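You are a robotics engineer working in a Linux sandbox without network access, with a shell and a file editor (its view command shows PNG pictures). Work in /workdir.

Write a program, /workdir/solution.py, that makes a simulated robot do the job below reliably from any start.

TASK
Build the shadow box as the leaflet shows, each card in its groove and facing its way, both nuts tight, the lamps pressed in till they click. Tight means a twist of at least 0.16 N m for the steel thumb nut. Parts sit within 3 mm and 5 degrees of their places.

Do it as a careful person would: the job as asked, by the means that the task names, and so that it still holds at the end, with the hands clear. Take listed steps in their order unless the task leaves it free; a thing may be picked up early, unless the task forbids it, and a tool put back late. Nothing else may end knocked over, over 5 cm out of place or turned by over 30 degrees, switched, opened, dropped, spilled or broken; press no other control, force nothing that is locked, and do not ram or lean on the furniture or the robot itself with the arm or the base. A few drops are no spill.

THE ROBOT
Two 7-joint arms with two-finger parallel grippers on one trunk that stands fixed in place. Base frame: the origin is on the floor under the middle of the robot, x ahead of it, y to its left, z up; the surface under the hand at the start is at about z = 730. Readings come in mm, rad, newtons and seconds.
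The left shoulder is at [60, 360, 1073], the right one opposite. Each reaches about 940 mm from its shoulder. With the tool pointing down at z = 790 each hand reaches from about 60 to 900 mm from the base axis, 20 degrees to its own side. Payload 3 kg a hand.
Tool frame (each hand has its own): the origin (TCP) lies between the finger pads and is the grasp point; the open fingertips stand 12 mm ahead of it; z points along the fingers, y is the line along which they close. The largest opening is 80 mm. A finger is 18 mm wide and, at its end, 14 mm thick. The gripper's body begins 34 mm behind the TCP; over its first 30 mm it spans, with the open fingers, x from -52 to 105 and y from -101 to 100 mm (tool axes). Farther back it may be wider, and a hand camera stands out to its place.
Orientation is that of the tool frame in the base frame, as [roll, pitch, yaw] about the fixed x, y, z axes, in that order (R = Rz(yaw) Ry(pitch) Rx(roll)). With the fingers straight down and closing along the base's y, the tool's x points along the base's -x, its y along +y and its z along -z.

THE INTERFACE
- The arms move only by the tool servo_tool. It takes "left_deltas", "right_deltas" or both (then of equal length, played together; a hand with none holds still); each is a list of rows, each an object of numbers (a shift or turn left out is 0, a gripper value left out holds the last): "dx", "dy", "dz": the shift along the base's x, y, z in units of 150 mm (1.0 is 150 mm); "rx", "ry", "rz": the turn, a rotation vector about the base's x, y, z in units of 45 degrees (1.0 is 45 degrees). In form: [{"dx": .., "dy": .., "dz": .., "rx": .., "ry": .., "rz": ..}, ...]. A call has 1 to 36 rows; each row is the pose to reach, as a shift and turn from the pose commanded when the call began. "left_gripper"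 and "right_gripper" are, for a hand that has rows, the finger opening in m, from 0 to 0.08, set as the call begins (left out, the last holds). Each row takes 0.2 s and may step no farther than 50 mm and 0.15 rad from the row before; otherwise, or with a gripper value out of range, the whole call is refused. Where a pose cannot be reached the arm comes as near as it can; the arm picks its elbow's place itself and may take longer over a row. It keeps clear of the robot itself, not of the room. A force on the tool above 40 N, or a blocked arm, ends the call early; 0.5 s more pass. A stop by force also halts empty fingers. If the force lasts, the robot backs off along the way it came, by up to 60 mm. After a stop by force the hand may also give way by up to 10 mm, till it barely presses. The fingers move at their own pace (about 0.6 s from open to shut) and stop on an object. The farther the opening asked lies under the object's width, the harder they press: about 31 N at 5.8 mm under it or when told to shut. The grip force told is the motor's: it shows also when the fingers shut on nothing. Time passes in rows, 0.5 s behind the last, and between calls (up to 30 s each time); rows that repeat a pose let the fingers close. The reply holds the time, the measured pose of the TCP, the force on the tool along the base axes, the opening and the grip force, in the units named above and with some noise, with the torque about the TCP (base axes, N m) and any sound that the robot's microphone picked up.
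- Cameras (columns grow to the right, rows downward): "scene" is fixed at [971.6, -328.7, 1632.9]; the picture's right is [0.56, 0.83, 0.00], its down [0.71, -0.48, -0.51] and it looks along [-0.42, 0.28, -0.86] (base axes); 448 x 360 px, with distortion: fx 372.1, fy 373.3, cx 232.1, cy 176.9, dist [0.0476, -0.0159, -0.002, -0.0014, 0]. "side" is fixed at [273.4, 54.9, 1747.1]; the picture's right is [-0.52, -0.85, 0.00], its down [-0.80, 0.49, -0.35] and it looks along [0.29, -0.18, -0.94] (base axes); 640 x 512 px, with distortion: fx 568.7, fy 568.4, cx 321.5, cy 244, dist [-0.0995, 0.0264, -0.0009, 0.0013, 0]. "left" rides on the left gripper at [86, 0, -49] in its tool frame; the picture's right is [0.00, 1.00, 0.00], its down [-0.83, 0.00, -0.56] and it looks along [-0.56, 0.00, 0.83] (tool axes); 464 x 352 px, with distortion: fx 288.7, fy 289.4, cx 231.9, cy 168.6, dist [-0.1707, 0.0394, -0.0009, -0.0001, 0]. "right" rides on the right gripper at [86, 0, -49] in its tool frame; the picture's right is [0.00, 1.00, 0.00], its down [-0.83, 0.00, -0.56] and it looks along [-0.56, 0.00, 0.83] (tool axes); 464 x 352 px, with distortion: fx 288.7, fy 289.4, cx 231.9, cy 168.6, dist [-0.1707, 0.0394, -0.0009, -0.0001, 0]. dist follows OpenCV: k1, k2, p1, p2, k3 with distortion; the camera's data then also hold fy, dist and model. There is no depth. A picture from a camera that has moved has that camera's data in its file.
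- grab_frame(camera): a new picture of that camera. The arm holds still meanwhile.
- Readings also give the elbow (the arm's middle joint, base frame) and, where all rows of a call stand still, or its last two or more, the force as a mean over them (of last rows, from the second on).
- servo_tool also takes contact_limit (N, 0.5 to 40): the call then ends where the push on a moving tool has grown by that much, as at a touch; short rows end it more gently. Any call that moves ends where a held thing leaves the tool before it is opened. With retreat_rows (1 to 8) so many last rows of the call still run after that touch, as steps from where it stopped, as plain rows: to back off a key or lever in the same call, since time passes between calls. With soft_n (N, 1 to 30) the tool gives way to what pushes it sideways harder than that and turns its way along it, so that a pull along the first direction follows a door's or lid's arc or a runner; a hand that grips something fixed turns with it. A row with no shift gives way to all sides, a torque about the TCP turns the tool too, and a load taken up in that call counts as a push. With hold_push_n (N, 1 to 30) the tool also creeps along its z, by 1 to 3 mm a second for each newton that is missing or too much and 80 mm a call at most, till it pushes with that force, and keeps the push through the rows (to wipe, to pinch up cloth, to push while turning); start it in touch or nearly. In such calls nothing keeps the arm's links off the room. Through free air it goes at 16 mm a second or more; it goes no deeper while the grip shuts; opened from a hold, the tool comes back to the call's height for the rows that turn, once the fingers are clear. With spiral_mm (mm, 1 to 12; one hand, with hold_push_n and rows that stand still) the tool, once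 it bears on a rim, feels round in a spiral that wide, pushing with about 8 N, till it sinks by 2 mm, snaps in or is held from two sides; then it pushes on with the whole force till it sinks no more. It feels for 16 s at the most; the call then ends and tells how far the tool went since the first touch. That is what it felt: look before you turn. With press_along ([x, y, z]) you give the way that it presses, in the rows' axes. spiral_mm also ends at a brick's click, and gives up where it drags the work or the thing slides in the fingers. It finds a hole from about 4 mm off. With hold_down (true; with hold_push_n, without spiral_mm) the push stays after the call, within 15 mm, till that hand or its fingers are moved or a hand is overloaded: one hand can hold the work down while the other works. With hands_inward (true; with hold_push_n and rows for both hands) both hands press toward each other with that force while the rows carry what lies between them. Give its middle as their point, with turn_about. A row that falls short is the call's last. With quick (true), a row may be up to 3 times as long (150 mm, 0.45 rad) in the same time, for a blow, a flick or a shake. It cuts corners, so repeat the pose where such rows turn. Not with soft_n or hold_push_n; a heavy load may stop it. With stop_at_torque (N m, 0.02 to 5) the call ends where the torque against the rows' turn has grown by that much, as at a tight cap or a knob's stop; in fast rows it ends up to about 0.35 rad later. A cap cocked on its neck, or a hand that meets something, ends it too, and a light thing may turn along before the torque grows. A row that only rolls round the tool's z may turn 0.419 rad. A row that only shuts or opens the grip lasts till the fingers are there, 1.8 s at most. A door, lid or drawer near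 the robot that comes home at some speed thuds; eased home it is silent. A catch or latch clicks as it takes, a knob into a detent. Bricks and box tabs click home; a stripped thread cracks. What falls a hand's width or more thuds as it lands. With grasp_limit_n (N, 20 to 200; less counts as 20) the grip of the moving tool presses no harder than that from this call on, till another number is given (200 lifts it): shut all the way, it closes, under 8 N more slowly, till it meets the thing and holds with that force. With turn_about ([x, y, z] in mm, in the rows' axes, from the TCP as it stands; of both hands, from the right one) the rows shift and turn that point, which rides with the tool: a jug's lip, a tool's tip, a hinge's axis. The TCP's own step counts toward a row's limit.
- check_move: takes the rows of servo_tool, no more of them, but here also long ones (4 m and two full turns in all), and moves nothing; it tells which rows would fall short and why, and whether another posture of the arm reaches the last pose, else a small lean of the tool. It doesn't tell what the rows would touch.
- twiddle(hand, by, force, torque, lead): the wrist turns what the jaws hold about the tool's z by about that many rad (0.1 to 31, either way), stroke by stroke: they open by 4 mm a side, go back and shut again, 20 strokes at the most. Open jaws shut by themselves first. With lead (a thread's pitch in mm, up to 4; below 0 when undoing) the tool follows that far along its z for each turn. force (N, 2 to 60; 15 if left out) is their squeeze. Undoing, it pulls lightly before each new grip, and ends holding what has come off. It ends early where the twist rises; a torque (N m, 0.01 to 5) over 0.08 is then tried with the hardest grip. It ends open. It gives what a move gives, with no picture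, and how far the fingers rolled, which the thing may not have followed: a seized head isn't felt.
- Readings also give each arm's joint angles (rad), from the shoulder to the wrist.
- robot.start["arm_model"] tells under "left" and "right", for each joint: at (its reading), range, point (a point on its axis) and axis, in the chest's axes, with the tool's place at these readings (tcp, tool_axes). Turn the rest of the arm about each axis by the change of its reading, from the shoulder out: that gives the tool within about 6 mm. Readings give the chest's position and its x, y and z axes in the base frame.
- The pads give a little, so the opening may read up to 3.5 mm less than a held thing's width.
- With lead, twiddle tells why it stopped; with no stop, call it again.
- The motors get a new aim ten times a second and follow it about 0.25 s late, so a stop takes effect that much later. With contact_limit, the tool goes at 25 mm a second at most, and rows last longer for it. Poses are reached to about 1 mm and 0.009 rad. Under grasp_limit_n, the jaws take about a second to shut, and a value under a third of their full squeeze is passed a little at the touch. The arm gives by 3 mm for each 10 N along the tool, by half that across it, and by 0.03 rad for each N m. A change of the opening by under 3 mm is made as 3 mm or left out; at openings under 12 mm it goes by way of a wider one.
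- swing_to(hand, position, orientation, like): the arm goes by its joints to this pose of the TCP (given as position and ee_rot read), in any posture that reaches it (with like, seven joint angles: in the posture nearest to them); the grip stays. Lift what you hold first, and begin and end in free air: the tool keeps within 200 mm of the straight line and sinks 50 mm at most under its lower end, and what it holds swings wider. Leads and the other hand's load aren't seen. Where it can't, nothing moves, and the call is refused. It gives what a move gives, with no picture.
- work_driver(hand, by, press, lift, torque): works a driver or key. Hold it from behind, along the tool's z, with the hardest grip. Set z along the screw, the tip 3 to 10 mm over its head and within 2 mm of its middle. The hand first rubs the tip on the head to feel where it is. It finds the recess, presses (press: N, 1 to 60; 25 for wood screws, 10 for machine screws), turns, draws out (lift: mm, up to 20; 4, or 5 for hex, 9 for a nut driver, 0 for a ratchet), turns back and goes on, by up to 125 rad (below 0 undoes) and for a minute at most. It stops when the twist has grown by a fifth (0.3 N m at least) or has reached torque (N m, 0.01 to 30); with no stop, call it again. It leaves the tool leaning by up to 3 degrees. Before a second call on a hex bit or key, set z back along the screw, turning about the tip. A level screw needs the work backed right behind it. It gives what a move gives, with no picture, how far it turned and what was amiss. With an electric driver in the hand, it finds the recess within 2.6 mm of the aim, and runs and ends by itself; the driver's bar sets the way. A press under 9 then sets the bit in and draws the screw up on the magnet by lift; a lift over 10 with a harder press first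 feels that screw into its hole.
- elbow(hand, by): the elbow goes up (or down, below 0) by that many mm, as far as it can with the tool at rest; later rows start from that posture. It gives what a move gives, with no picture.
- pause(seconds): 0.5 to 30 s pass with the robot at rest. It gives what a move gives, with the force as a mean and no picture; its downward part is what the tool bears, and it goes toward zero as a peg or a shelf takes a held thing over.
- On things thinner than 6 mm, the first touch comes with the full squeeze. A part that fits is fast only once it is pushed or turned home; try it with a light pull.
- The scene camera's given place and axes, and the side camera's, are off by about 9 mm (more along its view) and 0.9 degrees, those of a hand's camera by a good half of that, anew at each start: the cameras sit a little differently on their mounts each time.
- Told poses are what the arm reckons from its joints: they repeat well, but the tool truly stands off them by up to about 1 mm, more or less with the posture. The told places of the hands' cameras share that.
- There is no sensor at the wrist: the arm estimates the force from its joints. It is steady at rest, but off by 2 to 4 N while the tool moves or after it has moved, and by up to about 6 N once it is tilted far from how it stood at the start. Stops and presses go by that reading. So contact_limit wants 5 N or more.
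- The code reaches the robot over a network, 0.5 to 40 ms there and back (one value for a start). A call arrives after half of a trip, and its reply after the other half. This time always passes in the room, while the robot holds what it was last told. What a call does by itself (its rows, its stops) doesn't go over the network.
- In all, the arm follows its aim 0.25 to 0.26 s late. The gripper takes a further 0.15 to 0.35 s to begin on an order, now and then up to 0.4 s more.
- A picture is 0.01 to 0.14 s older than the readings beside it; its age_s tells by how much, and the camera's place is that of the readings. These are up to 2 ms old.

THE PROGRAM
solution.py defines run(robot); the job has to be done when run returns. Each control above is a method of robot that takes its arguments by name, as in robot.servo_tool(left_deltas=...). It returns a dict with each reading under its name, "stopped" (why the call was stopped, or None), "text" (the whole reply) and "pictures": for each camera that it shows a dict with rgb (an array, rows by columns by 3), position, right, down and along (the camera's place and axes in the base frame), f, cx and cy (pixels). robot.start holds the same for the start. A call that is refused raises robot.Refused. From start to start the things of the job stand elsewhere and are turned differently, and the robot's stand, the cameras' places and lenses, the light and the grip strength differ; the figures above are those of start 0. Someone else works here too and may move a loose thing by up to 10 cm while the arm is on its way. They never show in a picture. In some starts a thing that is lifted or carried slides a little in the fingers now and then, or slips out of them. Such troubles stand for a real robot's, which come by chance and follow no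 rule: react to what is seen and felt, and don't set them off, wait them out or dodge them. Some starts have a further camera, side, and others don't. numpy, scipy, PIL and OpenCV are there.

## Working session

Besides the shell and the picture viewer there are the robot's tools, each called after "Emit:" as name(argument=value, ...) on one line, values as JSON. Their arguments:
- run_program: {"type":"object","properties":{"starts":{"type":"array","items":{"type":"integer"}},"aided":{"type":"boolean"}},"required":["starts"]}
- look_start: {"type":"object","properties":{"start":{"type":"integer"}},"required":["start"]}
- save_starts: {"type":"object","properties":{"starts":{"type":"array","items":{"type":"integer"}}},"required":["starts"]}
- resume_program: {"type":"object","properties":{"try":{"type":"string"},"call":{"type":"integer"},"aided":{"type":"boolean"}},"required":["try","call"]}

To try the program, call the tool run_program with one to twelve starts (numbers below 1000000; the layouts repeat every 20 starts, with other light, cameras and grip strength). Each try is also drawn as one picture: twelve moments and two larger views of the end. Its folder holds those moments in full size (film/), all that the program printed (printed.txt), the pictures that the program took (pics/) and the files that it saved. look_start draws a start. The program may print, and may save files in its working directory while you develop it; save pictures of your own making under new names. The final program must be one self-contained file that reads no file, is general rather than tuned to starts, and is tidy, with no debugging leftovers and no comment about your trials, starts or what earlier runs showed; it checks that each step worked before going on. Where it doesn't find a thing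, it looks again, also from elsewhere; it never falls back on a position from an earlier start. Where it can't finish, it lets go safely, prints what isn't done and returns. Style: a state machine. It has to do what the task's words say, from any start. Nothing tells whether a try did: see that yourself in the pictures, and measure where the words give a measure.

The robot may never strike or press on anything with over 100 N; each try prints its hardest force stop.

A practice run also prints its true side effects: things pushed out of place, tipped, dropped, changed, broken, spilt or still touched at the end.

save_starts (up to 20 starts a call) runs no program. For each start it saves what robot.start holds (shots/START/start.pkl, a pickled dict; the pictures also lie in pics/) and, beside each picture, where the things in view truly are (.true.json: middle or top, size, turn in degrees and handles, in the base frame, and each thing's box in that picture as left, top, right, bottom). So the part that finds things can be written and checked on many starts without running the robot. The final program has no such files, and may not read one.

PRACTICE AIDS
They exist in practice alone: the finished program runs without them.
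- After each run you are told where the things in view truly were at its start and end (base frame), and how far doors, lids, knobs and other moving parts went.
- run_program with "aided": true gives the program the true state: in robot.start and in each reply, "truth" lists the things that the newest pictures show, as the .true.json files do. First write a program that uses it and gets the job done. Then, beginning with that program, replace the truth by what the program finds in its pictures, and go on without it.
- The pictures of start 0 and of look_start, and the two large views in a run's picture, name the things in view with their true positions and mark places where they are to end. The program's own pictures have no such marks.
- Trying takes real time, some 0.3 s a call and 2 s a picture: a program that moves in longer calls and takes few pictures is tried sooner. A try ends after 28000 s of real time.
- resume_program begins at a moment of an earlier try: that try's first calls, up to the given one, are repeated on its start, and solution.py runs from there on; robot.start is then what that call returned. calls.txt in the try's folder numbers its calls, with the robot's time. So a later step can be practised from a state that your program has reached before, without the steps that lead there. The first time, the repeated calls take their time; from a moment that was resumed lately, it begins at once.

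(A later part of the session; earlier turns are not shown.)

View /workdir/tmp/a.png

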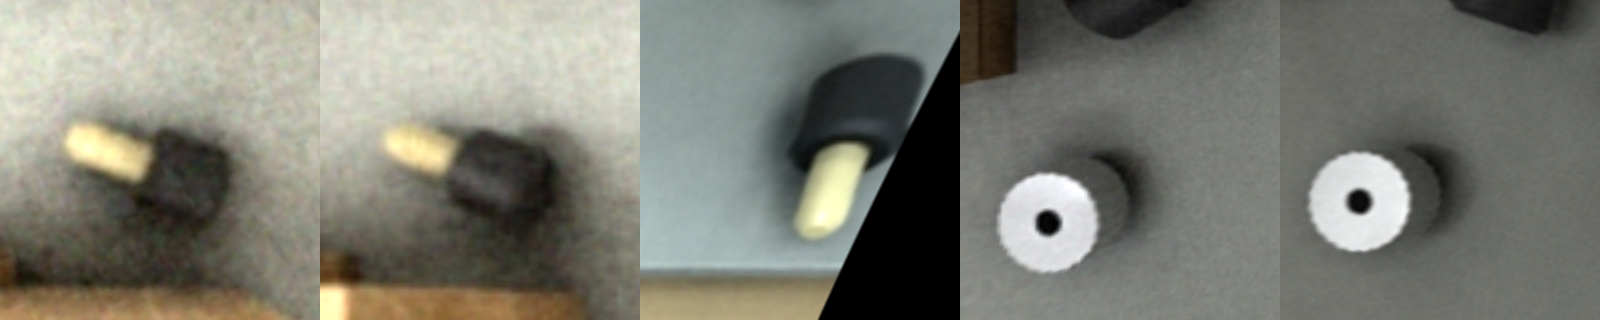

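```bash
cd /workdir && ls src dev tmp runs && wc -l src/*.py && cat src/a_head.py src/b_motion.py
```

```text
dev:
base0.py
data.py
ex1.py
ex2.py
ex3.py
ex4.py
ex5.py
ex6.py
ex7.py
show.py
spy.py
vis.py

runs:
002_start9
003_start3
004_start7
005_start4
006_start4
007_start4
008_start20
008_start22
008_start28
008_start31
008_start35
008_start37
009_start4
010_start40
010_start48
010_start53
010_start55
011_start42
011_start45
011_start47
011_start49
011_start50
011_start51
011_start57
011_start58
011_start60
011_start75

src:
a_head.py
b_motion.py
c_view.py
d1_case.py
d2_parts.py
e_space.py

tmp:
a.png
ba.py
cal.pkl
corr004.pkl
gs.py
h.py
ik1.py
lay.py
layouts.txt
mont.py
mont0.png
mont1.png
o.txt
sift.pkl
t2.py
t3.py
t4.py
   15 src/a_head.py
  241 src/b_motion.py
   80 src/c_view.py
  129 src/d1_case.py
  168 src/d2_parts.py
   87 src/e_space.py
  720 total
"""Builds the shadow box: eight cards, the lid, two thumb nuts and two lamps.

Lengths are in mm and angles in degrees. A pose is [x, y, z, yaw, pitch, roll]: with all angles
zero the fingers point down and close along y, and the hand camera looks ahead along x; a positive
pitch lifts the camera. Once the case is found, everything is given in the board frame: the origin
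lies on the board under the middle of the case, x points to the case's back, y to its left, z up.
"""
import itertools

import cv2
import numpy as np
from scipy import ndimage
from scipy.optimize import least_squares
from scipy.spatial.transform import Rotation


# ---------------------------------------------------------------- geometry

DOWN = np.diag([-1.0, 1.0, -1.0])
CAMERA_AT = np.array([86.0, 0.0, -49.0])
CAMERA_AXIS = np.array([-0.562, 0.0, 0.827])


class Trouble(Exception):
    """A step did not go as it should; the text says what happened."""


def vec(*values):
    return np.array(values, float)


def spin(rotation_vector):
    return cv2.Rodrigues(np.asarray(rotation_vector, float))[0]


def about_z(degrees):
    return spin([0, 0, np.radians(degrees)])


def wrap(degrees, period=360.0):
    return (degrees + period / 2) % period - period / 2


def heading(degrees):
    return about_z(degrees)[:, 0]


def make_pose(point, yaw=0.0, pitch=0.0, roll=0.0):
    return vec(*point, yaw, pitch, roll)


def at_height(pose, z):
    return vec(*pose[:2], z, *pose[3:])


def shifted(pose, shift):
    return vec(*(pose[:3] + shift), *pose[3:])


def attitude(pose):
    return Rotation.from_euler('ZYX', pose[3:], degrees=True).as_matrix() @ DOWN


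def viewpoint(target, distance, yaw, pitch):
    """The pose from which the hand camera has the target in the middle of its picture."""
    axes = attitude(vec(0, 0, 0, yaw, pitch, 0))
    return make_pose(target - axes @ (CAMERA_AT + distance * CAMERA_AXIS), yaw, pitch)


class Frame:
    """A frame that is shifted, and turned about the vertical."""

    def __init__(self, x=0.0, y=0.0, z=0.0, yaw=0.0):
        self.origin, self.yaw, self.axes = vec(x, y, z), yaw, about_z(yaw)

    def outward(self, points):
        return np.asarray(points, float) @ self.axes.T + self.origin

    def inward(self, points):
        return (np.asarray(points, float) - self.origin) @ self.axes

    def pose_outward(self, pose):
        return make_pose(self.outward(pose[:3]), pose[3] + self.yaw, *pose[4:])

    def pose_inward(self, pose):
        return make_pose(self.inward(pose[:3]), pose[3] - self.yaw, *pose[4:])

    def moved(self, x, y, z, yaw):
        return Frame(*self.outward([x, y, z]), self.yaw + yaw)


# ---------------------------------------------------------------- arms

class Linkage:
    """The joints of one arm, in the base frame; tells how well a pose can be reached."""

    def __init__(self, start, side):
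        model = start['arm_model'][side]
        chest, axes = np.array(start['chest position']), np.array(start['chest axes'])
        self.at, self.limits = np.array(model['at']), np.array(model['range'])
        self.points = np.array(model['point']) @ axes + chest
        self.axes = np.array(model['axis']) @ axes
        self.tcp = np.array(model['tcp']) @ axes + chest
        self.tool = (np.array(model['tool_axes']) @ axes).T
        self.shoulder = self.points[0]
        self.sense = np.sign(self.axes[0, 2])

    def forward(self, joints):
        turn, shift, points, axes = np.eye(3), np.zeros(3), [], []
        for point, axis, angle in zip(self.points, self.axes, joints - self.at):
            points.append(turn @ point + shift)
            axes.append(turn @ axis)
            step = spin(axes[-1] * angle)
            turn, shift = step @ turn, step @ (shift - points[-1]) + points[-1]
        return turn @ self.tcp + shift, turn @ self.tool, np.array(points), np.array(axes)

    def solve(self, pose):
        """Joint angles for a pose with the elbow straight above the arm's line, or None."""
        away = pose[:2] - self.shoulder[:2]
        bearing = np.arctan2(away[1], away[0])
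        joints = vec(self.sense * bearing, 0.2, 0, 2.0, 0, 1.0, self.sense * (bearing - np.radians(pose[3])))
        free, wanted = [0, 1, 3, 4, 5, 6], attitude(pose)
        for _ in range(25):
            tcp, tool, points, axes = self.forward(joints)
            error = np.r_[(pose[:3] - tcp) / 300, cv2.Rodrigues(wanted @ tool.T)[0].ravel()]
            if np.abs(error).max() < 2e-3:
                return joints
            jacobian = np.c_[np.cross(axes, tcp - points) / 300, axes][free].T
            step = np.linalg.solve(jacobian.T @ jacobian + 1e-3 * np.eye(6), jacobian.T @ error)
            joints[free] += step / max(1, np.abs(step).max() / 0.4)
        return None

    def margin(self, joints):
        """Radians to the nearest joint limit, stretched elbow or straight wrist."""
        if joints is None:
            return -1.0
        to_limits = np.minimum(joints - self.limits[:, 0], self.limits[:, 1] - joints)
        return min(to_limits.min(), joints[3] - 0.6, joints[5] - 0.1)


class Arm:
    """One arm with its gripper and camera. Poses go in and out in self.frame."""

    def __init__(self, robot, side):
        self.robot, self.side = robot, side
        self.linkage = Linkage(robot.start, side)
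        self.frame = Frame()
        self.mount_error = np.zeros(6)
        self.reply = robot.start
        self.aim = np.zeros(6)
        self.aim = self._measured()

    def read(self, name):
        return np.array(self.reply[f'{self.side}_{name}'], float)

    def _measured(self):
        axes = Rotation.from_euler('xyz', self.read('ee_rot')).as_matrix() @ DOWN
        yaw, pitch, roll = Rotation.from_matrix(axes).as_euler('ZYX', degrees=True)
        away = self.read('position')[:2] - self.linkage.shoulder[:2]
        by_joints = np.degrees(np.arctan2(away[1], away[0]) - self.linkage.sense * self.read('joint angles')[6])
        return make_pose(self.read('position'), by_joints + wrap(yaw - by_joints), pitch, roll)

    @property
    def pose(self):
        return self.frame.pose_inward(self._measured())

    @property
    def goal(self):
        return self.frame.pose_inward(self.aim)

    @property
    def width(self):
        return float(self.read('width'))

    def unwound(self, pose):
        """The same pose with the yaw that lies nearest to the middle of the wrist's range."""
        away = self.frame.outward(pose[:3])[:2] - self.linkage.shoulder[:2]
        middle = np.degrees(np.arctan2(away[1], away[0]) - self.linkage.sense * self.linkage.limits[6].mean())
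        middle -= self.frame.yaw
        return make_pose(pose[:3], middle + wrap(pose[3] - middle), *pose[4:])

    def joints(self, pose):
        return self.linkage.solve(self.frame.pose_outward(pose))

    def ease(self, *poses):
        return min(self.linkage.margin(self.joints(pose)) for pose in poses)

    def _rows(self, poses):
        back = attitude(self.aim).T
        keys = 'dx', 'dy', 'dz', 'rx', 'ry', 'rz'
        return [dict(zip(keys, np.r_[(pose[:3] - self.aim[:3]) / 150,
                                     Rotation.from_matrix(attitude(pose) @ back).as_rotvec() / (np.pi / 4)].tolist()))
                for pose in poses]

    def _servo(self, poses, grip=None, **options):
        """One call of the servo; returns why it ended early, or None."""
        options[f'{self.side}_deltas'] = self._rows(poses)
        if grip is not None:
            options[f'{self.side}_gripper'] = float(grip) / 1000
        self.reply = self.robot.servo_tool(**options)
        stopped, reached = self.reply['stopped'], self._measured()
        miss = max(np.linalg.norm((reached - poses[-1])[:3]), 2 * np.abs(reached - poses[-1])[3:].max())
        if not stopped and miss > 5 and 'out of reach' in self.reply['text']:
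            stopped = 'out of reach'
        self.aim = reached if stopped or miss > 1.5 else poses[-1]
        return stopped

    def try_move(self, *waypoints, step=45.0, grip=None, **options):
        """Goes through the waypoints in straight lines; returns why it stopped, or None."""
        poses, last = [], self.aim
        for pose in map(self.frame.pose_outward, waypoints):
            change = pose - last
            if poses and np.abs(change).max() < 0.01:
                continue
            count = int(np.ceil(max(np.linalg.norm(change[:3]) / step, np.linalg.norm(change[3:]) / 7.5, 1)))
            poses += [last + change * k / count for k in range(1, count + 1)] + [pose]
            last = pose
        poses.pop()
        while poses:
            count = sum(1 for _ in itertools.takewhile(lambda p: np.abs(p - self.aim)[3:].sum() < 165, poses[:36]))
            stopped = self._servo(poses[:count], grip, **options)
            if stopped:
                return stopped
            poses = poses[count:]
        return None

    def move(self, *waypoints, **options):
        stopped = self.try_move(*waypoints, **options)
        if stopped:
            raise Trouble(f'the {self.side} arm stopped: {stopped}')

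    def raise_elbow(self):
        """Brings the elbow back above the arm's line where it has swung aside."""
        joints = self.linkage.solve(self.aim)
        if joints is not None:
            sag = self.linkage.forward(joints)[2][3, 2] - self.read('elbow')[2]
            if sag > 12:
                self.reply = self.robot.elbow(hand=self.side, by=float(sag))

        """Opens or shuts the fingers on the spot; returns the opening reached."""
        self._servo([self.aim] * 4, opening)
        return self.width

    def touch(self, pose, force=7.0, step=3.0):
        """Goes slowly toward a pose; returns whether it met something on the way."""
        stopped = self.try_move(pose, step=step, contact_limit=force)
        if stopped and 'force' not in stopped:
            raise Trouble(f'the {self.side} arm stopped: {stopped}')
        return bool(stopped)

    def press(self, force, rows=6, **options):
        """Pushes on the spot with a set force."""
        stopped = self._servo([self.aim] * rows, hold_push_n=force, **options)
        self.aim = self._measured()
        return stopped
```

```bash
cd /workdir && cat src/c_view.py src/d1_case.py
```

```text
# ---------------------------------------------------------------- pictures

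def box_corners(x, y, z):
    return np.array(list(itertools.product(x, y, z)), float)


class View:
    """A hand camera's picture, with the camera's place in a frame."""

    def __init__(self, picture, opening, frame=Frame(), mount_error=np.zeros(6)):
        self.rgb = picture['rgb'].astype(np.float32)
        self.light = np.log(self.rgb.mean(-1) + 4)
        self.focal, self.middle = vec(picture['f'], picture['fy']), vec(picture['cx'], picture['cy'])
        self.distortion = np.array(picture['dist'], float)
        u, _, v = np.linalg.svd(np.array([picture['right'], picture['down'], picture['along']], float).T)
        self.told_axes, self.told_position = u @ v, np.array(picture['position'], float)
        self.free = self._beside_fingers(opening, mount_error)
        self.place(frame, mount_error)

    def place(self, frame, mount_error):
        self.position = frame.inward(self.told_position + self.told_axes @ mount_error[:3])
        self.axes = frame.axes.T @ self.told_axes @ spin(mount_error[3:] / 1000)
        return self

    def _beside_fingers(self, opening, mount_error):
        """Marks the pixels that the fingers do not hide."""
        axes = np.c_[vec(0, 1, 0), np.cross(CAMERA_AXIS, vec(0, 1, 0)), CAMERA_AXIS]
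        self.position, self.axes = CAMERA_AT + axes @ mount_error[:3], axes @ spin(mount_error[3:] / 1000)
        free, slack = np.ones(self.rgb.shape[:2], np.uint8), 3 if mount_error.any() else 8
        for side in (1, -1):
            inner, across = opening / 2 - slack, (-10 - slack, 10 + slack)
            corners = np.r_[box_corners(across, (side * inner, side * (inner + 14 + 2 * slack)), (-9, 12 + slack)),
                            box_corners(across, (side * (inner + 10), side * (inner + 26 + 2 * slack)), (-22, -34))]
            self._blank(free, corners)
        return free.astype(np.float32)

    def _blank(self, mask, points):
        seen = (points - self.position) @ self.axes
        points = points[np.linalg.norm(seen[:, :2], axis=1) < 2.5 * seen[:, 2]]
        if len(points):
            cv2.fillConvexPoly(mask, cv2.convexHull(np.round(self.project(points)).astype(np.int32)), 0)

    def beside(self, solids):
        """Marks the pixels that neither the fingers nor these solids hide."""
        free = self.free.astype(np.uint8)
        for frame, half, radius in solids:
            x, y = half + radius
            cuts = np.linspace(-x, x, int(x / 30) + 2), np.linspace(-y, y, int(y / 30) + 2)
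            for xs, ys in itertools.product(*(zip(cut, cut[1:]) for cut in cuts)):
                self._blank(free, frame.outward(box_corners(xs, ys, (-frame.origin[2], 0))))
        return free.astype(np.float32)

    def project(self, points):
        seen = (np.asarray(points, float) - self.position) @ self.axes
        depth = np.maximum(seen[..., 2], 1.0)
        x, y = seen[..., 0] / depth, seen[..., 1] / depth
        k1, k2, p1, p2, _ = self.distortion
        r = np.minimum(x * x + y * y, 2.0)
        radial = 1 + k1 * r + k2 * r * r
        return np.stack([x * radial + 2 * p1 * x * y + p2 * (r + 2 * x * x),
                         y * radial + 2 * p2 * x * y + p1 * (r + 2 * y * y)], -1) * self.focal + self.middle

    @staticmethod
    def pick(image, pixels):
        grid = np.clip(pixels, -9, 9999).reshape(-1, pixels.shape[-2], 2).astype(np.float32)
        return cv2.remap(image, grid, None, cv2.INTER_LINEAR).reshape(pixels.shape[:-1] + image.shape[2:])

    def colours(self, pixels):
        """The colours at these pixels, and which of them lie in the free part of the picture."""
        return self.pick(self.rgb, pixels), self.pick(self.free, pixels) > 0.999

    def sample(self, points):
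        return self.colours(self.project(points))


def plane(xs, ys, z):
    """A level grid of points; rows run along x and columns along y."""
    return np.stack(np.broadcast_arrays(np.asarray(xs, float)[:, None], np.asarray(ys, float)[None], float(z)), -1)


# ---------------------------------------------------------------- finding the case

def warmth(rgb):
    """High on wood, low on the grey board, whatever the brightness."""
    return (rgb[..., 0] - rgb[..., 2]) / (rgb.sum(-1) + 15)


def wood_map(view):
    """A picture that is 1 on wood and -1 on grey or white."""
    warm = warmth(cv2.GaussianBlur(view.rgb, (0, 0), 1.0))
    levels = np.clip(warm[view.free > 0] * 500 + 64, 0, 255).astype(np.uint8)
    middle = (cv2.threshold(levels, 0, 1, cv2.THRESH_OTSU)[0] - 64) / 500
    return np.clip((warm - middle) / 0.04, -1, 1).astype(np.float32) * view.free


def mean_wood(views, points):
    pixels = [view.project(points) for view in views]
    seen = sum(View.pick(view.free, p) for view, p in zip(views, pixels))
    return sum(View.pick(wood_map(view), p) for view, p in zip(views, pixels)) / np.maximum(seen, 1)


def find_board(views, table_z=730.0):
    """The rough board frame from views in the base frame, and how well it fits (up to 1)."""
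    board_z, cell = table_z + 9, 4.0
    xs, ys = np.arange(100, 1000, cell), np.arange(-640, 640, cell)
    areas = {0: [(1.0, -70, 70, -80, 80), (-1.0, -186, -90, -310, 130), (-0.3, -90, -25, -315, -95),
                 (0.5, -215, -197, -310, 130), (0.3, -186, 100, -345, -325)],
             108: [(1.0, -70, 70, -80, 80), (-0.5, 78, 100, -80, 80), (-0.3, -70, 70, 88, 104), (-0.3, -70, 70, -104, -88)]}
    maps = {z: mean_wood(views, plane(xs, ys, board_z + z)) for z in areas}
    reach = np.arange(-380, 381, cell)
    best = (-1.0, None)
    for yaw in range(-44, 45, 2):
        x, y, _ = np.moveaxis(Frame(yaw=yaw).inward(plane(reach, reach, 0)), -1, 0)
        score = 0
        for z, patches in areas.items():
            masks = [(weight, (x > x0) & (x < x1) & (y > y0) & (y < y1)) for weight, x0, x1, y0, y1 in patches]
            score = score + cv2.filter2D(maps[z], -1, sum(weight * mask / mask.sum() for weight, mask in masks),
                                         borderType=cv2.BORDER_CONSTANT)
        score /= sum(abs(patch[0]) for patches in areas.values() for patch in patches)
        i, j = np.unravel_index(score.argmax(), score.shape)
        if score[i, j] > best[0]:
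            best = (score[i, j], Frame(xs[i], ys[j], board_z, yaw))
    return best[1], best[0]


def block_edges(half_x, half_y, bottom, top, piece=24.0):
    """Short pieces of a block's edges: their two ends, and the normals of the two faces that meet there."""
    middle, half = vec(0, 0, (top + bottom) / 2), vec(half_x, half_y, (top - bottom) / 2)
    pieces = []
    for along in range(3):
        first, second = np.delete(np.eye(3), along, 0)
        cuts = np.linspace(3 - half[along], half[along] - 3, int(2 * half[along] / piece) + 1)
        for a, b, (t0, t1) in itertools.product((first, -first), (second, -second), zip(cuts, cuts[1:])):
            base = middle + (a + b) * half
            pieces.append([base + t0 * np.eye(3)[along], base + t1 * np.eye(3)[along], a, b])
    return np.array(pieces)


def case_edges():
    edges = block_edges(73, 84, 0, 111)
    x, y, z = edges[:, :2].mean(1).T
    open_front, behind_cleat = (x < -72) & (z > 110), (z < 1) & (np.minimum(abs(x), abs(y)) < 45)
    return edges[~open_front & ~behind_cleat]


def measure_edges(view, edges, span, by_wood):
    """Looks up to span pixels across each visible edge piece for the real edge.

    Returns the pieces' middles, their normals in the picture and where along these the edge lies.
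    """
    middles = edges[:, :2].mean(1)
    toward = view.position - middles
    facing = np.einsum('nkj,nj->nk', edges[:, 2:], toward) / np.linalg.norm(toward, axis=1)[:, None]
    outline = (facing.max(1) > 0) & (facing.min(1) < 0)
    keep = (outline if by_wood else facing.max(1) > 0) & (np.abs(facing).min(1) > 0.06)
    edges, middles = edges[keep], middles[keep]
    along = view.project(edges[:, :1] + np.linspace(0, 1, 9)[:, None] * (edges[:, 1:2] - edges[:, :1]))
    normals = (along[:, -1] - along[:, 0])[:, ::-1] * vec(1, -1)
    length = np.linalg.norm(normals, axis=1)
    outward = view.project(middles + edges[:, 2:].sum(1)) - along[:, 4]
    normals *= (np.sign((normals * outward).sum(1)) / np.maximum(length, 1e-6))[:, None]
    offsets = np.arange(-span - 2, span + 2.1, 0.5)
    rgb, free = view.colours(along[:, :, None] + offsets[:, None] * normals[:, None, None])
    profile = rgb.mean(1)
    if by_wood:
        strength = -ndimage.gaussian_filter1d(warmth(profile), 2, 1, order=1) / 0.004
    else:
        slope = ndimage.gaussian_filter1d(profile, 1.5, 1, order=1)
        strength = np.linalg.norm(slope, axis=-1) / (0.02 * profile.mean((1, 2))[:, None] + 0.3)
    rows, peak = np.arange(len(edges)), strength[:, 4:-4].argmax(1) + 4
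    before, top, after = (strength[rows, peak + k] for k in (-1, 0, 1))
    good = (top > 1) & (top >= np.maximum(before, after)) & free.all((1, 2)) & (length > 6)
    offset = offsets[peak] + 0.25 * (before - after) / np.minimum(before - 2 * top + after, -1e-6)
    return middles[good], normals[good], ((normals * along[:, 4]).sum(1) + offset)[good]


def fit_edges(views, edges, frame, mount_error, spread, spans):
    """Moves a frame, and the camera on its mount, till the edges lie on those in the pictures.

    spread: how far x, y, z, yaw and the six mount errors may be off. Returns the frame, the mount
    error and the share of the measured edge pieces that agree.
    """
    def settle(values):
        change = values * spread
        found, error = frame.moved(*change[:4]), mount_error + change[4:]
        for view in views:
            view.place(found, error)
        return found, error

    def misses(values):
        settle(values)
        return np.concatenate([(view.project(points) * normals).sum(1) - seen
                               for view, (points, normals, seen) in zip(views, marks)])

    values = np.zeros(10)
    for span in spans:
        settle(values)
        marks = [measure_edges(view, edges, span, by_wood=span > 4) for view in views]
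        values = least_squares(lambda v: np.r_[misses(v), 0.3 * v], values, loss='cauchy', f_scale=span / 5).x
    agreeing = np.abs(misses(values)) < 1
    return *settle(values), agreeing.sum() / max(len(agreeing), 8 * len(views))


def calibrate(views, frame, mount_error):
    """The exact board frame and the camera's error on its mount, from views all round the case."""
    spread = vec(10, 10, 5, 3, 5, 5, 5, 8, 8, 8)
    return fit_edges(views, case_edges(), frame, mount_error, spread, (20, 12, 6, 3, 2, 2))
```

```bash
cd /workdir && cat src/d2_parts.py src/e_space.py
```

```text
# ---------------------------------------------------------------- finding the loose parts

class Part:
    """A nut, or a lamp on its side: 'at' is the middle of the nut or of the lamp's head, 'yaw' the stem's way."""

    def __init__(self, kind, at, yaw=0.0, score=0.0):
        self.kind, self.at, self.yaw, self.score = kind, vec(*at[:2], 0), yaw, score

    def solids(self):
        if self.kind == 'nut':
            return [solid(*self.at[:2], 0, 0, 13, radius=12.5)]
        stem = self.at + 17.5 * heading(self.yaw)
        return [solid(*self.at[:2], 10, 11, 22, self.yaw), solid(*stem[:2], 7.5, 0, 16, self.yaw, 5)]


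def part_solids(parts):
    return [block for part in parts for block in part.solids()]


def circle(count):
    angles = np.linspace(0, 2 * np.pi, count, endpoint=False)
    return np.c_[np.cos(angles), np.sin(angles), 0 * angles]


def shifts(reach, step):
    ticks = np.arange(-reach, reach + step / 2, step)
    return plane(ticks, ticks, 0).reshape(-1, 3)


def contrast(view, image, points, normals, moves, width, cap):
    """For each move of an outline, by how much the image is higher outside it than inside."""
    outside, inside = (view.project(points + side * width * normals + moves[:, None]) for side in (1, -1))
    free = View.pick(view.free, outside) * View.pick(view.free, inside)
    return (np.tanh((View.pick(image, outside) - View.pick(image, inside)) / cap) * free).mean(1)


def fit_hole(view, middle, radius, reach):
    """The middle of a dark, level hole near a point, and how clear it is (up to 1)."""
    ring = circle(24)
    for span, step, width in ((reach, 0.75, 1.8), (0.8, 0.1, 1.2)):
        moves = shifts(span, step)
        score = contrast(view, view.light, middle + radius * ring, ring, moves, width, 0.8)
        middle = middle + moves[score.argmax()]
    return middle, score.max()


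def fit_nut(view, at):
    middle, score = fit_hole(view, vec(*at[:2], 13), 3.25, 2.25)
    return Part('nut', middle, 0.0, score)


def lamp_outlines(view, at, yaw):
    """Points and outward normals on the outlines of a lamp's head and stem, at the height of its axis."""
    ring, hulls, outlines = circle(20)[:, [2, 0, 1]], [], []
    for sections in (((-10, 10), (-8.5, 11), (10, 11)), ((10, 4.75), (25.5, 4.75), (28.7, 3.3), (30, 0))):
        body = Frame(*at[:2], 11, yaw).outward(np.vstack([radius * ring + vec(x, 0, 0) for x, radius in sections]))
        rays = body - view.position
        flat = view.position + rays * (11 - view.position[2]) / rays[:, 2:]
        hulls.append(cv2.convexHull(flat[:, :2].astype(np.float32))[:, 0])
    for hull, other in zip(hulls, hulls[::-1]):
        loop = np.r_[hull, hull[:1]].astype(float)
        run = np.r_[0, np.linalg.norm(np.diff(loop, axis=0), axis=1).cumsum()]
        points = np.stack([np.interp(np.linspace(0, run[-1], 32, endpoint=False), run, c) for c in loop.T], 1)
        tangents = np.roll(points, -1, 0) - np.roll(points, 1, 0)
        normals = np.c_[tangents[:, 1], -tangents[:, 0], np.zeros(32)] / np.linalg.norm(tangents, axis=1)[:, None]
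        own = np.array([cv2.pointPolygonTest(other, tuple(p), True) < -1 for p in points])
        own |= ~own.any()
        outlines.append((np.c_[points, np.full(32, 11.0)][own], normals[own]))
    return outlines


def fit_lamp(view, at):
    """The lamp whose dark head lies near a point."""
    cream = -(view.light + 4 * warmth(view.rgb))
    best = Part('lamp', at, 0.0, -1.0)
    for turn, turn_step, reach, step, width in ((180, 10, 6, 2, 3.0), (10, 2.5, 2, 0.5, 1.5), (2, 1, 0.5, 0.25, 1.2)):
        moves, rough, best = shifts(reach, step), best, Part('lamp', at, 0.0, -1.0)
        for yaw in rough.yaw + np.arange(-turn, turn + 0.1, turn_step):
            head, stem = lamp_outlines(view, rough.at, yaw)
            score = (contrast(view, view.light, *head, moves, width, 0.5)
                     + contrast(view, cream, *stem, moves, width, 0.7)) / 2
            if score.max() > best.score:
                best = Part('lamp', rough.at + moves[score.argmax()], wrap(yaw), score.max())
    return best


def around(image, radius, count):
    return [np.roll(image, tuple(np.round(radius * way[:2]).astype(int)), (0, 1)) for way in circle(count)]


def disc(radius):
    return cv2.getStructuringElement(cv2.MORPH_ELLIPSE, (2 * radius + 1, 2 * radius + 1))


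def find_parts(views, solids):
    """The nuts and lamps that lie on the board in these views, the clearest first."""
    grid = plane(np.arange(-186, 168), np.arange(-316, 317), 12)
    wide = plane(np.arange(-206, 188), np.arange(-336, 337), 12)
    holes, heads, weights = [], [], []
    for view in views:
        pixels = view.project(wide)
        light = cv2.GaussianBlur(View.pick(view.light, pixels), (0, 0), 1.1)
        free = (View.pick(view.beside(solids), pixels) > 0.999).astype(np.uint8)
        distance = np.linalg.norm(wide - view.position, axis=-1)
        steep = (view.position[2] - 12) / distance
        ring = np.sort(around(np.where(free, light, 9), 19, 12), 0)[2]
        for found, image in ((holes, np.min(around(light, 7.5, 8), 0) - light),
                             (heads, np.minimum(ring - cv2.dilate(light, disc(5)), 1.5)),
                             (weights, cv2.erode(free, disc(8)) * (steep > 0.55) * (200 * steep / distance) ** 4)):
            found.append(image[20:-20, 20:-20])
    weights, guesses, parts = np.array(weights), [], []
    for fit, images, least in ((fit_lamp, heads, 0.15), (fit_nut, holes, 0.08)):
        answer = ((weights * images).sum(0) / np.maximum(weights.sum(0), 0.02)).astype(np.float32)
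        for _ in range(8):
            i, j = np.unravel_index(answer.argmax(), answer.shape)
            if answer[i, j] < least:
                break
            cv2.circle(answer, (int(j), int(i)), 15, 0, -1)
            guesses.append(fit(views[weights[:, i, j].argmax()], grid[i, j]))
    for part in sorted(guesses, key=lambda guess: -guess.score):
        if part.score > 0.4 and distance_to(part.at, solids + part_solids(parts)) > 9:
            parts.append(part)
    return parts


LID_HOLES = np.array([(55.5, 35, 5), (55.5, -35, 5), (0, 76.5, 3.7), (0, -76.5, 3.7)])


def lid_solids(lid):
    return [solid(*lid.origin[:2], 74, 85, 6, lid.yaw), solid(*lid.outward([-5, 0, 0])[:2], 9, 31, 24, lid.yaw)]


def fit_lid(view, lid, reach, holes=LID_HOLES):
    """Moves a lid's frame (on its top face) onto its holes; returns it with the number of holes that agree."""
    found = [fit_hole(view, lid.outward([x, y, 0]), radius, reach) for x, y, radius in holes]
    clear = np.array([score > 0.2 for _, score in found])
    if clear.sum() < 2:
        return lid, 0
    model, seen = holes[clear, :2] @ [1, 1j], np.array([at for at, _ in found])[clear, :2] @ [1, 1j]
    turn = np.exp(1j * np.angle(((seen - seen.mean()) * np.conj(model - model.mean())).sum()))
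    middle = seen.mean() - turn * model.mean()
    agreeing = (np.abs(middle + turn * model - seen) < 1.5).sum()
    return Frame(middle.real, middle.imag, lid.origin[2], np.degrees(np.angle(turn))), agreeing


def find_lid(views, solids):
    """The frame of the lid where it lies on the board, or None."""
    xs, ys, reach = np.arange(-260, 260, 3.0), np.arange(-420, 200, 3.0), np.arange(-135, 136, 3.0)
    pixels = [view.project(plane(xs, ys, 6)) for view in views]
    free = [View.pick(view.beside(solids), p) for view, p in zip(views, pixels)]
    wood = sum(View.pick(wood_map(view), p) * f for view, p, f in zip(views, pixels, free)) / np.maximum(sum(free), 1)
    guesses = []
    for yaw in range(0, 180, 3):
        edge = (np.abs(Frame(yaw=yaw).inward(plane(reach, reach, 0))[..., :2]) - vec(73, 84)).max(-1)
        inside, rim = edge < 0, (edge > 0) & (edge < 12)
        score = cv2.filter2D(wood, -1, inside / inside.sum() - 0.5 * rim / rim.sum(), borderType=cv2.BORDER_CONSTANT)
        score[(np.abs(xs) > 130)[:, None] | (ys < -290)] = 0
        i, j = np.unravel_index(score.argmax(), score.shape)
        guesses.append((score[i, j], xs[i], ys[j], yaw))
    _, x, y, yaw = max(guesses)
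    views = sorted(views, key=lambda view: np.linalg.norm(view.position - vec(x, y, 0)))
    for view, turn in itertools.product(views, (0, 180, 90, 270)):
        lid, agreeing = fit_lid(view, Frame(x, y, 6, yaw + turn), 9)
        if agreeing >= 3:
            return lid
    return None


# ---------------------------------------------------------------- room for the hand

def box_edges(x, y, z, spacing=7.0):
    ticks = [np.linspace(a, b, int(abs(b - a) / spacing) + 2) for a, b in (x, y, z)]
    points = np.stack(np.meshgrid(*ticks, indexing='ij'), -1).reshape(-1, 3)
    return points[((points == vec(x[0], y[0], z[0])) | (points == vec(x[1], y[1], z[1]))).sum(1) >= 2]


def finger_points(opening):
    half = opening / 2
    return np.vstack([box_edges(x, (side * (half + y[0]), side * (half + y[1])), z, 5) for side in (1, -1)
                      for x, y, z in (((-9, 9), (0, 14), (-8, 12)), ((-10, 10), (10, 26), (-34, -22)))])


def body_points():
    """The gripper's body, its camera and the wrist, in tool axes."""
    outline = np.array([(28, -91), (71, -65), (94, -49), (106, -67), (83, -82)], float)
    camera = [(x, y, z) for a, b in zip(outline, outline[1:]) for x, z in np.linspace(a, b, 5) for y in (-13, 0, 13)]
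    wrist = [(44 * np.cos(a), 44 * np.sin(a), z) for a in np.linspace(0, 2 * np.pi, 16, endpoint=False)
             for z in np.linspace(-107, -250, 7)]
    return np.vstack([box_edges((-20, 20), (-103, 103), (-107, -34), 10), box_edges((-7, 7), (-103, 103), (-34, -34), 10),
                      box_edges((-52, -28), (-16, 16), (-80, -44)), box_edges((-30, 30), (-90, 90), (-150, -110), 20),
                      camera, wrist])


BODY = body_points()


def solid(x, y, half_x, half_y, top, yaw=0.0, radius=0.0):
    """An upright block on the board, with its outline grown by a radius."""
    return Frame(x, y, top, yaw), vec(half_x, half_y), radius


FIXTURES = [solid(0, 0, 74, 85, 117), solid(-5, 0, 9, 31, 135),
            solid(0, 0, 83, 26, 8), solid(0, 0, 26, 94, 8),
            solid(0, 76.5, 0, 0, 131, radius=13), solid(0, -76.5, 0, 0, 131, radius=13),
            solid(-17, 152.5, 159, 8, 30), solid(-17, 277.5, 159, 8, 30),
            solid(-106, -220, 0, 0, 22, radius=12), solid(-106, -280, 0, 0, 22, radius=12),
            solid(0, -640, 300, 305, 25), solid(166, -640, 25, 300, 50)]
CARDS_IN_RACK = solid(-17, 215, 128, 69, 100)


def distance_to(points, solids):
    """How far each point stands off the solids and the leaflet."""
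    x, y, z = np.moveaxis(points, -1, 0)
    gap = np.maximum.reduce([(169 + 0.577 * z - x) * 0.866, np.abs(y) - 210, z - 265])
    for frame, half, radius in solids:
        local = frame.inward(points)
        out = np.abs(local[..., :2]) - half
        beside = np.linalg.norm(np.maximum(out, 0), axis=-1) + np.minimum(out.max(-1), 0) - radius
        gap = np.minimum(gap, np.maximum(beside, local[..., 2]))
    return gap


def hand_room(pose, opening, solids):
    """The least gap round the hand at a pose; the way straight up from it is at least as free."""
    axes = attitude(pose)
    body, fingers = BODY @ axes.T + pose[:3], finger_points(opening) @ axes.T + pose[:3]
    return min(distance_to(np.r_[body, fingers], solids).min(), body[:, 2].min())


def reachable(arm, pose, solids, least=0.2):
    """Whether the joints reach a pose with ease, with the forearm clear of everything."""
    joints = arm.joints(pose)
    if arm.linkage.margin(joints) < least:
        return False
    points = arm.frame.inward(arm.linkage.forward(joints)[2])
    forearm = np.r_[np.linspace(points[3], points[5], 5), [(points[5] + points[6]) / 2]]
    return min(distance_to(forearm, solids).min(), forearm[:, 2].min()) > 80


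def route(arm, pose, solids, level):
    """Waypoints to a pose: straight up to a level, across, straight down. None if there is no way."""
    start = arm.goal
    outward = (start[:2] + pose[:2]) / 2 - arm.frame.inward(arm.linkage.shoulder)[:2]
    comfort = outward * (520 / np.linalg.norm(outward) - 1)
    for rise, detour in itertools.product((0, 50, 100), (None, 0, 0.5, 1)):
        way = [at_height(end, max(end[2], level + rise)) for end in (start, pose)]
        if detour is not None:
            middle = (way[0] + way[1]) / 2
            way.insert(1, make_pose(middle[:3] + detour * vec(*comfort, 0), middle[3]))
        between = [p for a, b in zip(way, way[1:]) for p in np.linspace(a, b, 7)[1:-1]] + way[1:]
        if all(hand_room(p, 80, solids) > 10 and reachable(arm, p, solids, 0.1) for p in between):
            return way + [pose]
    return None
```

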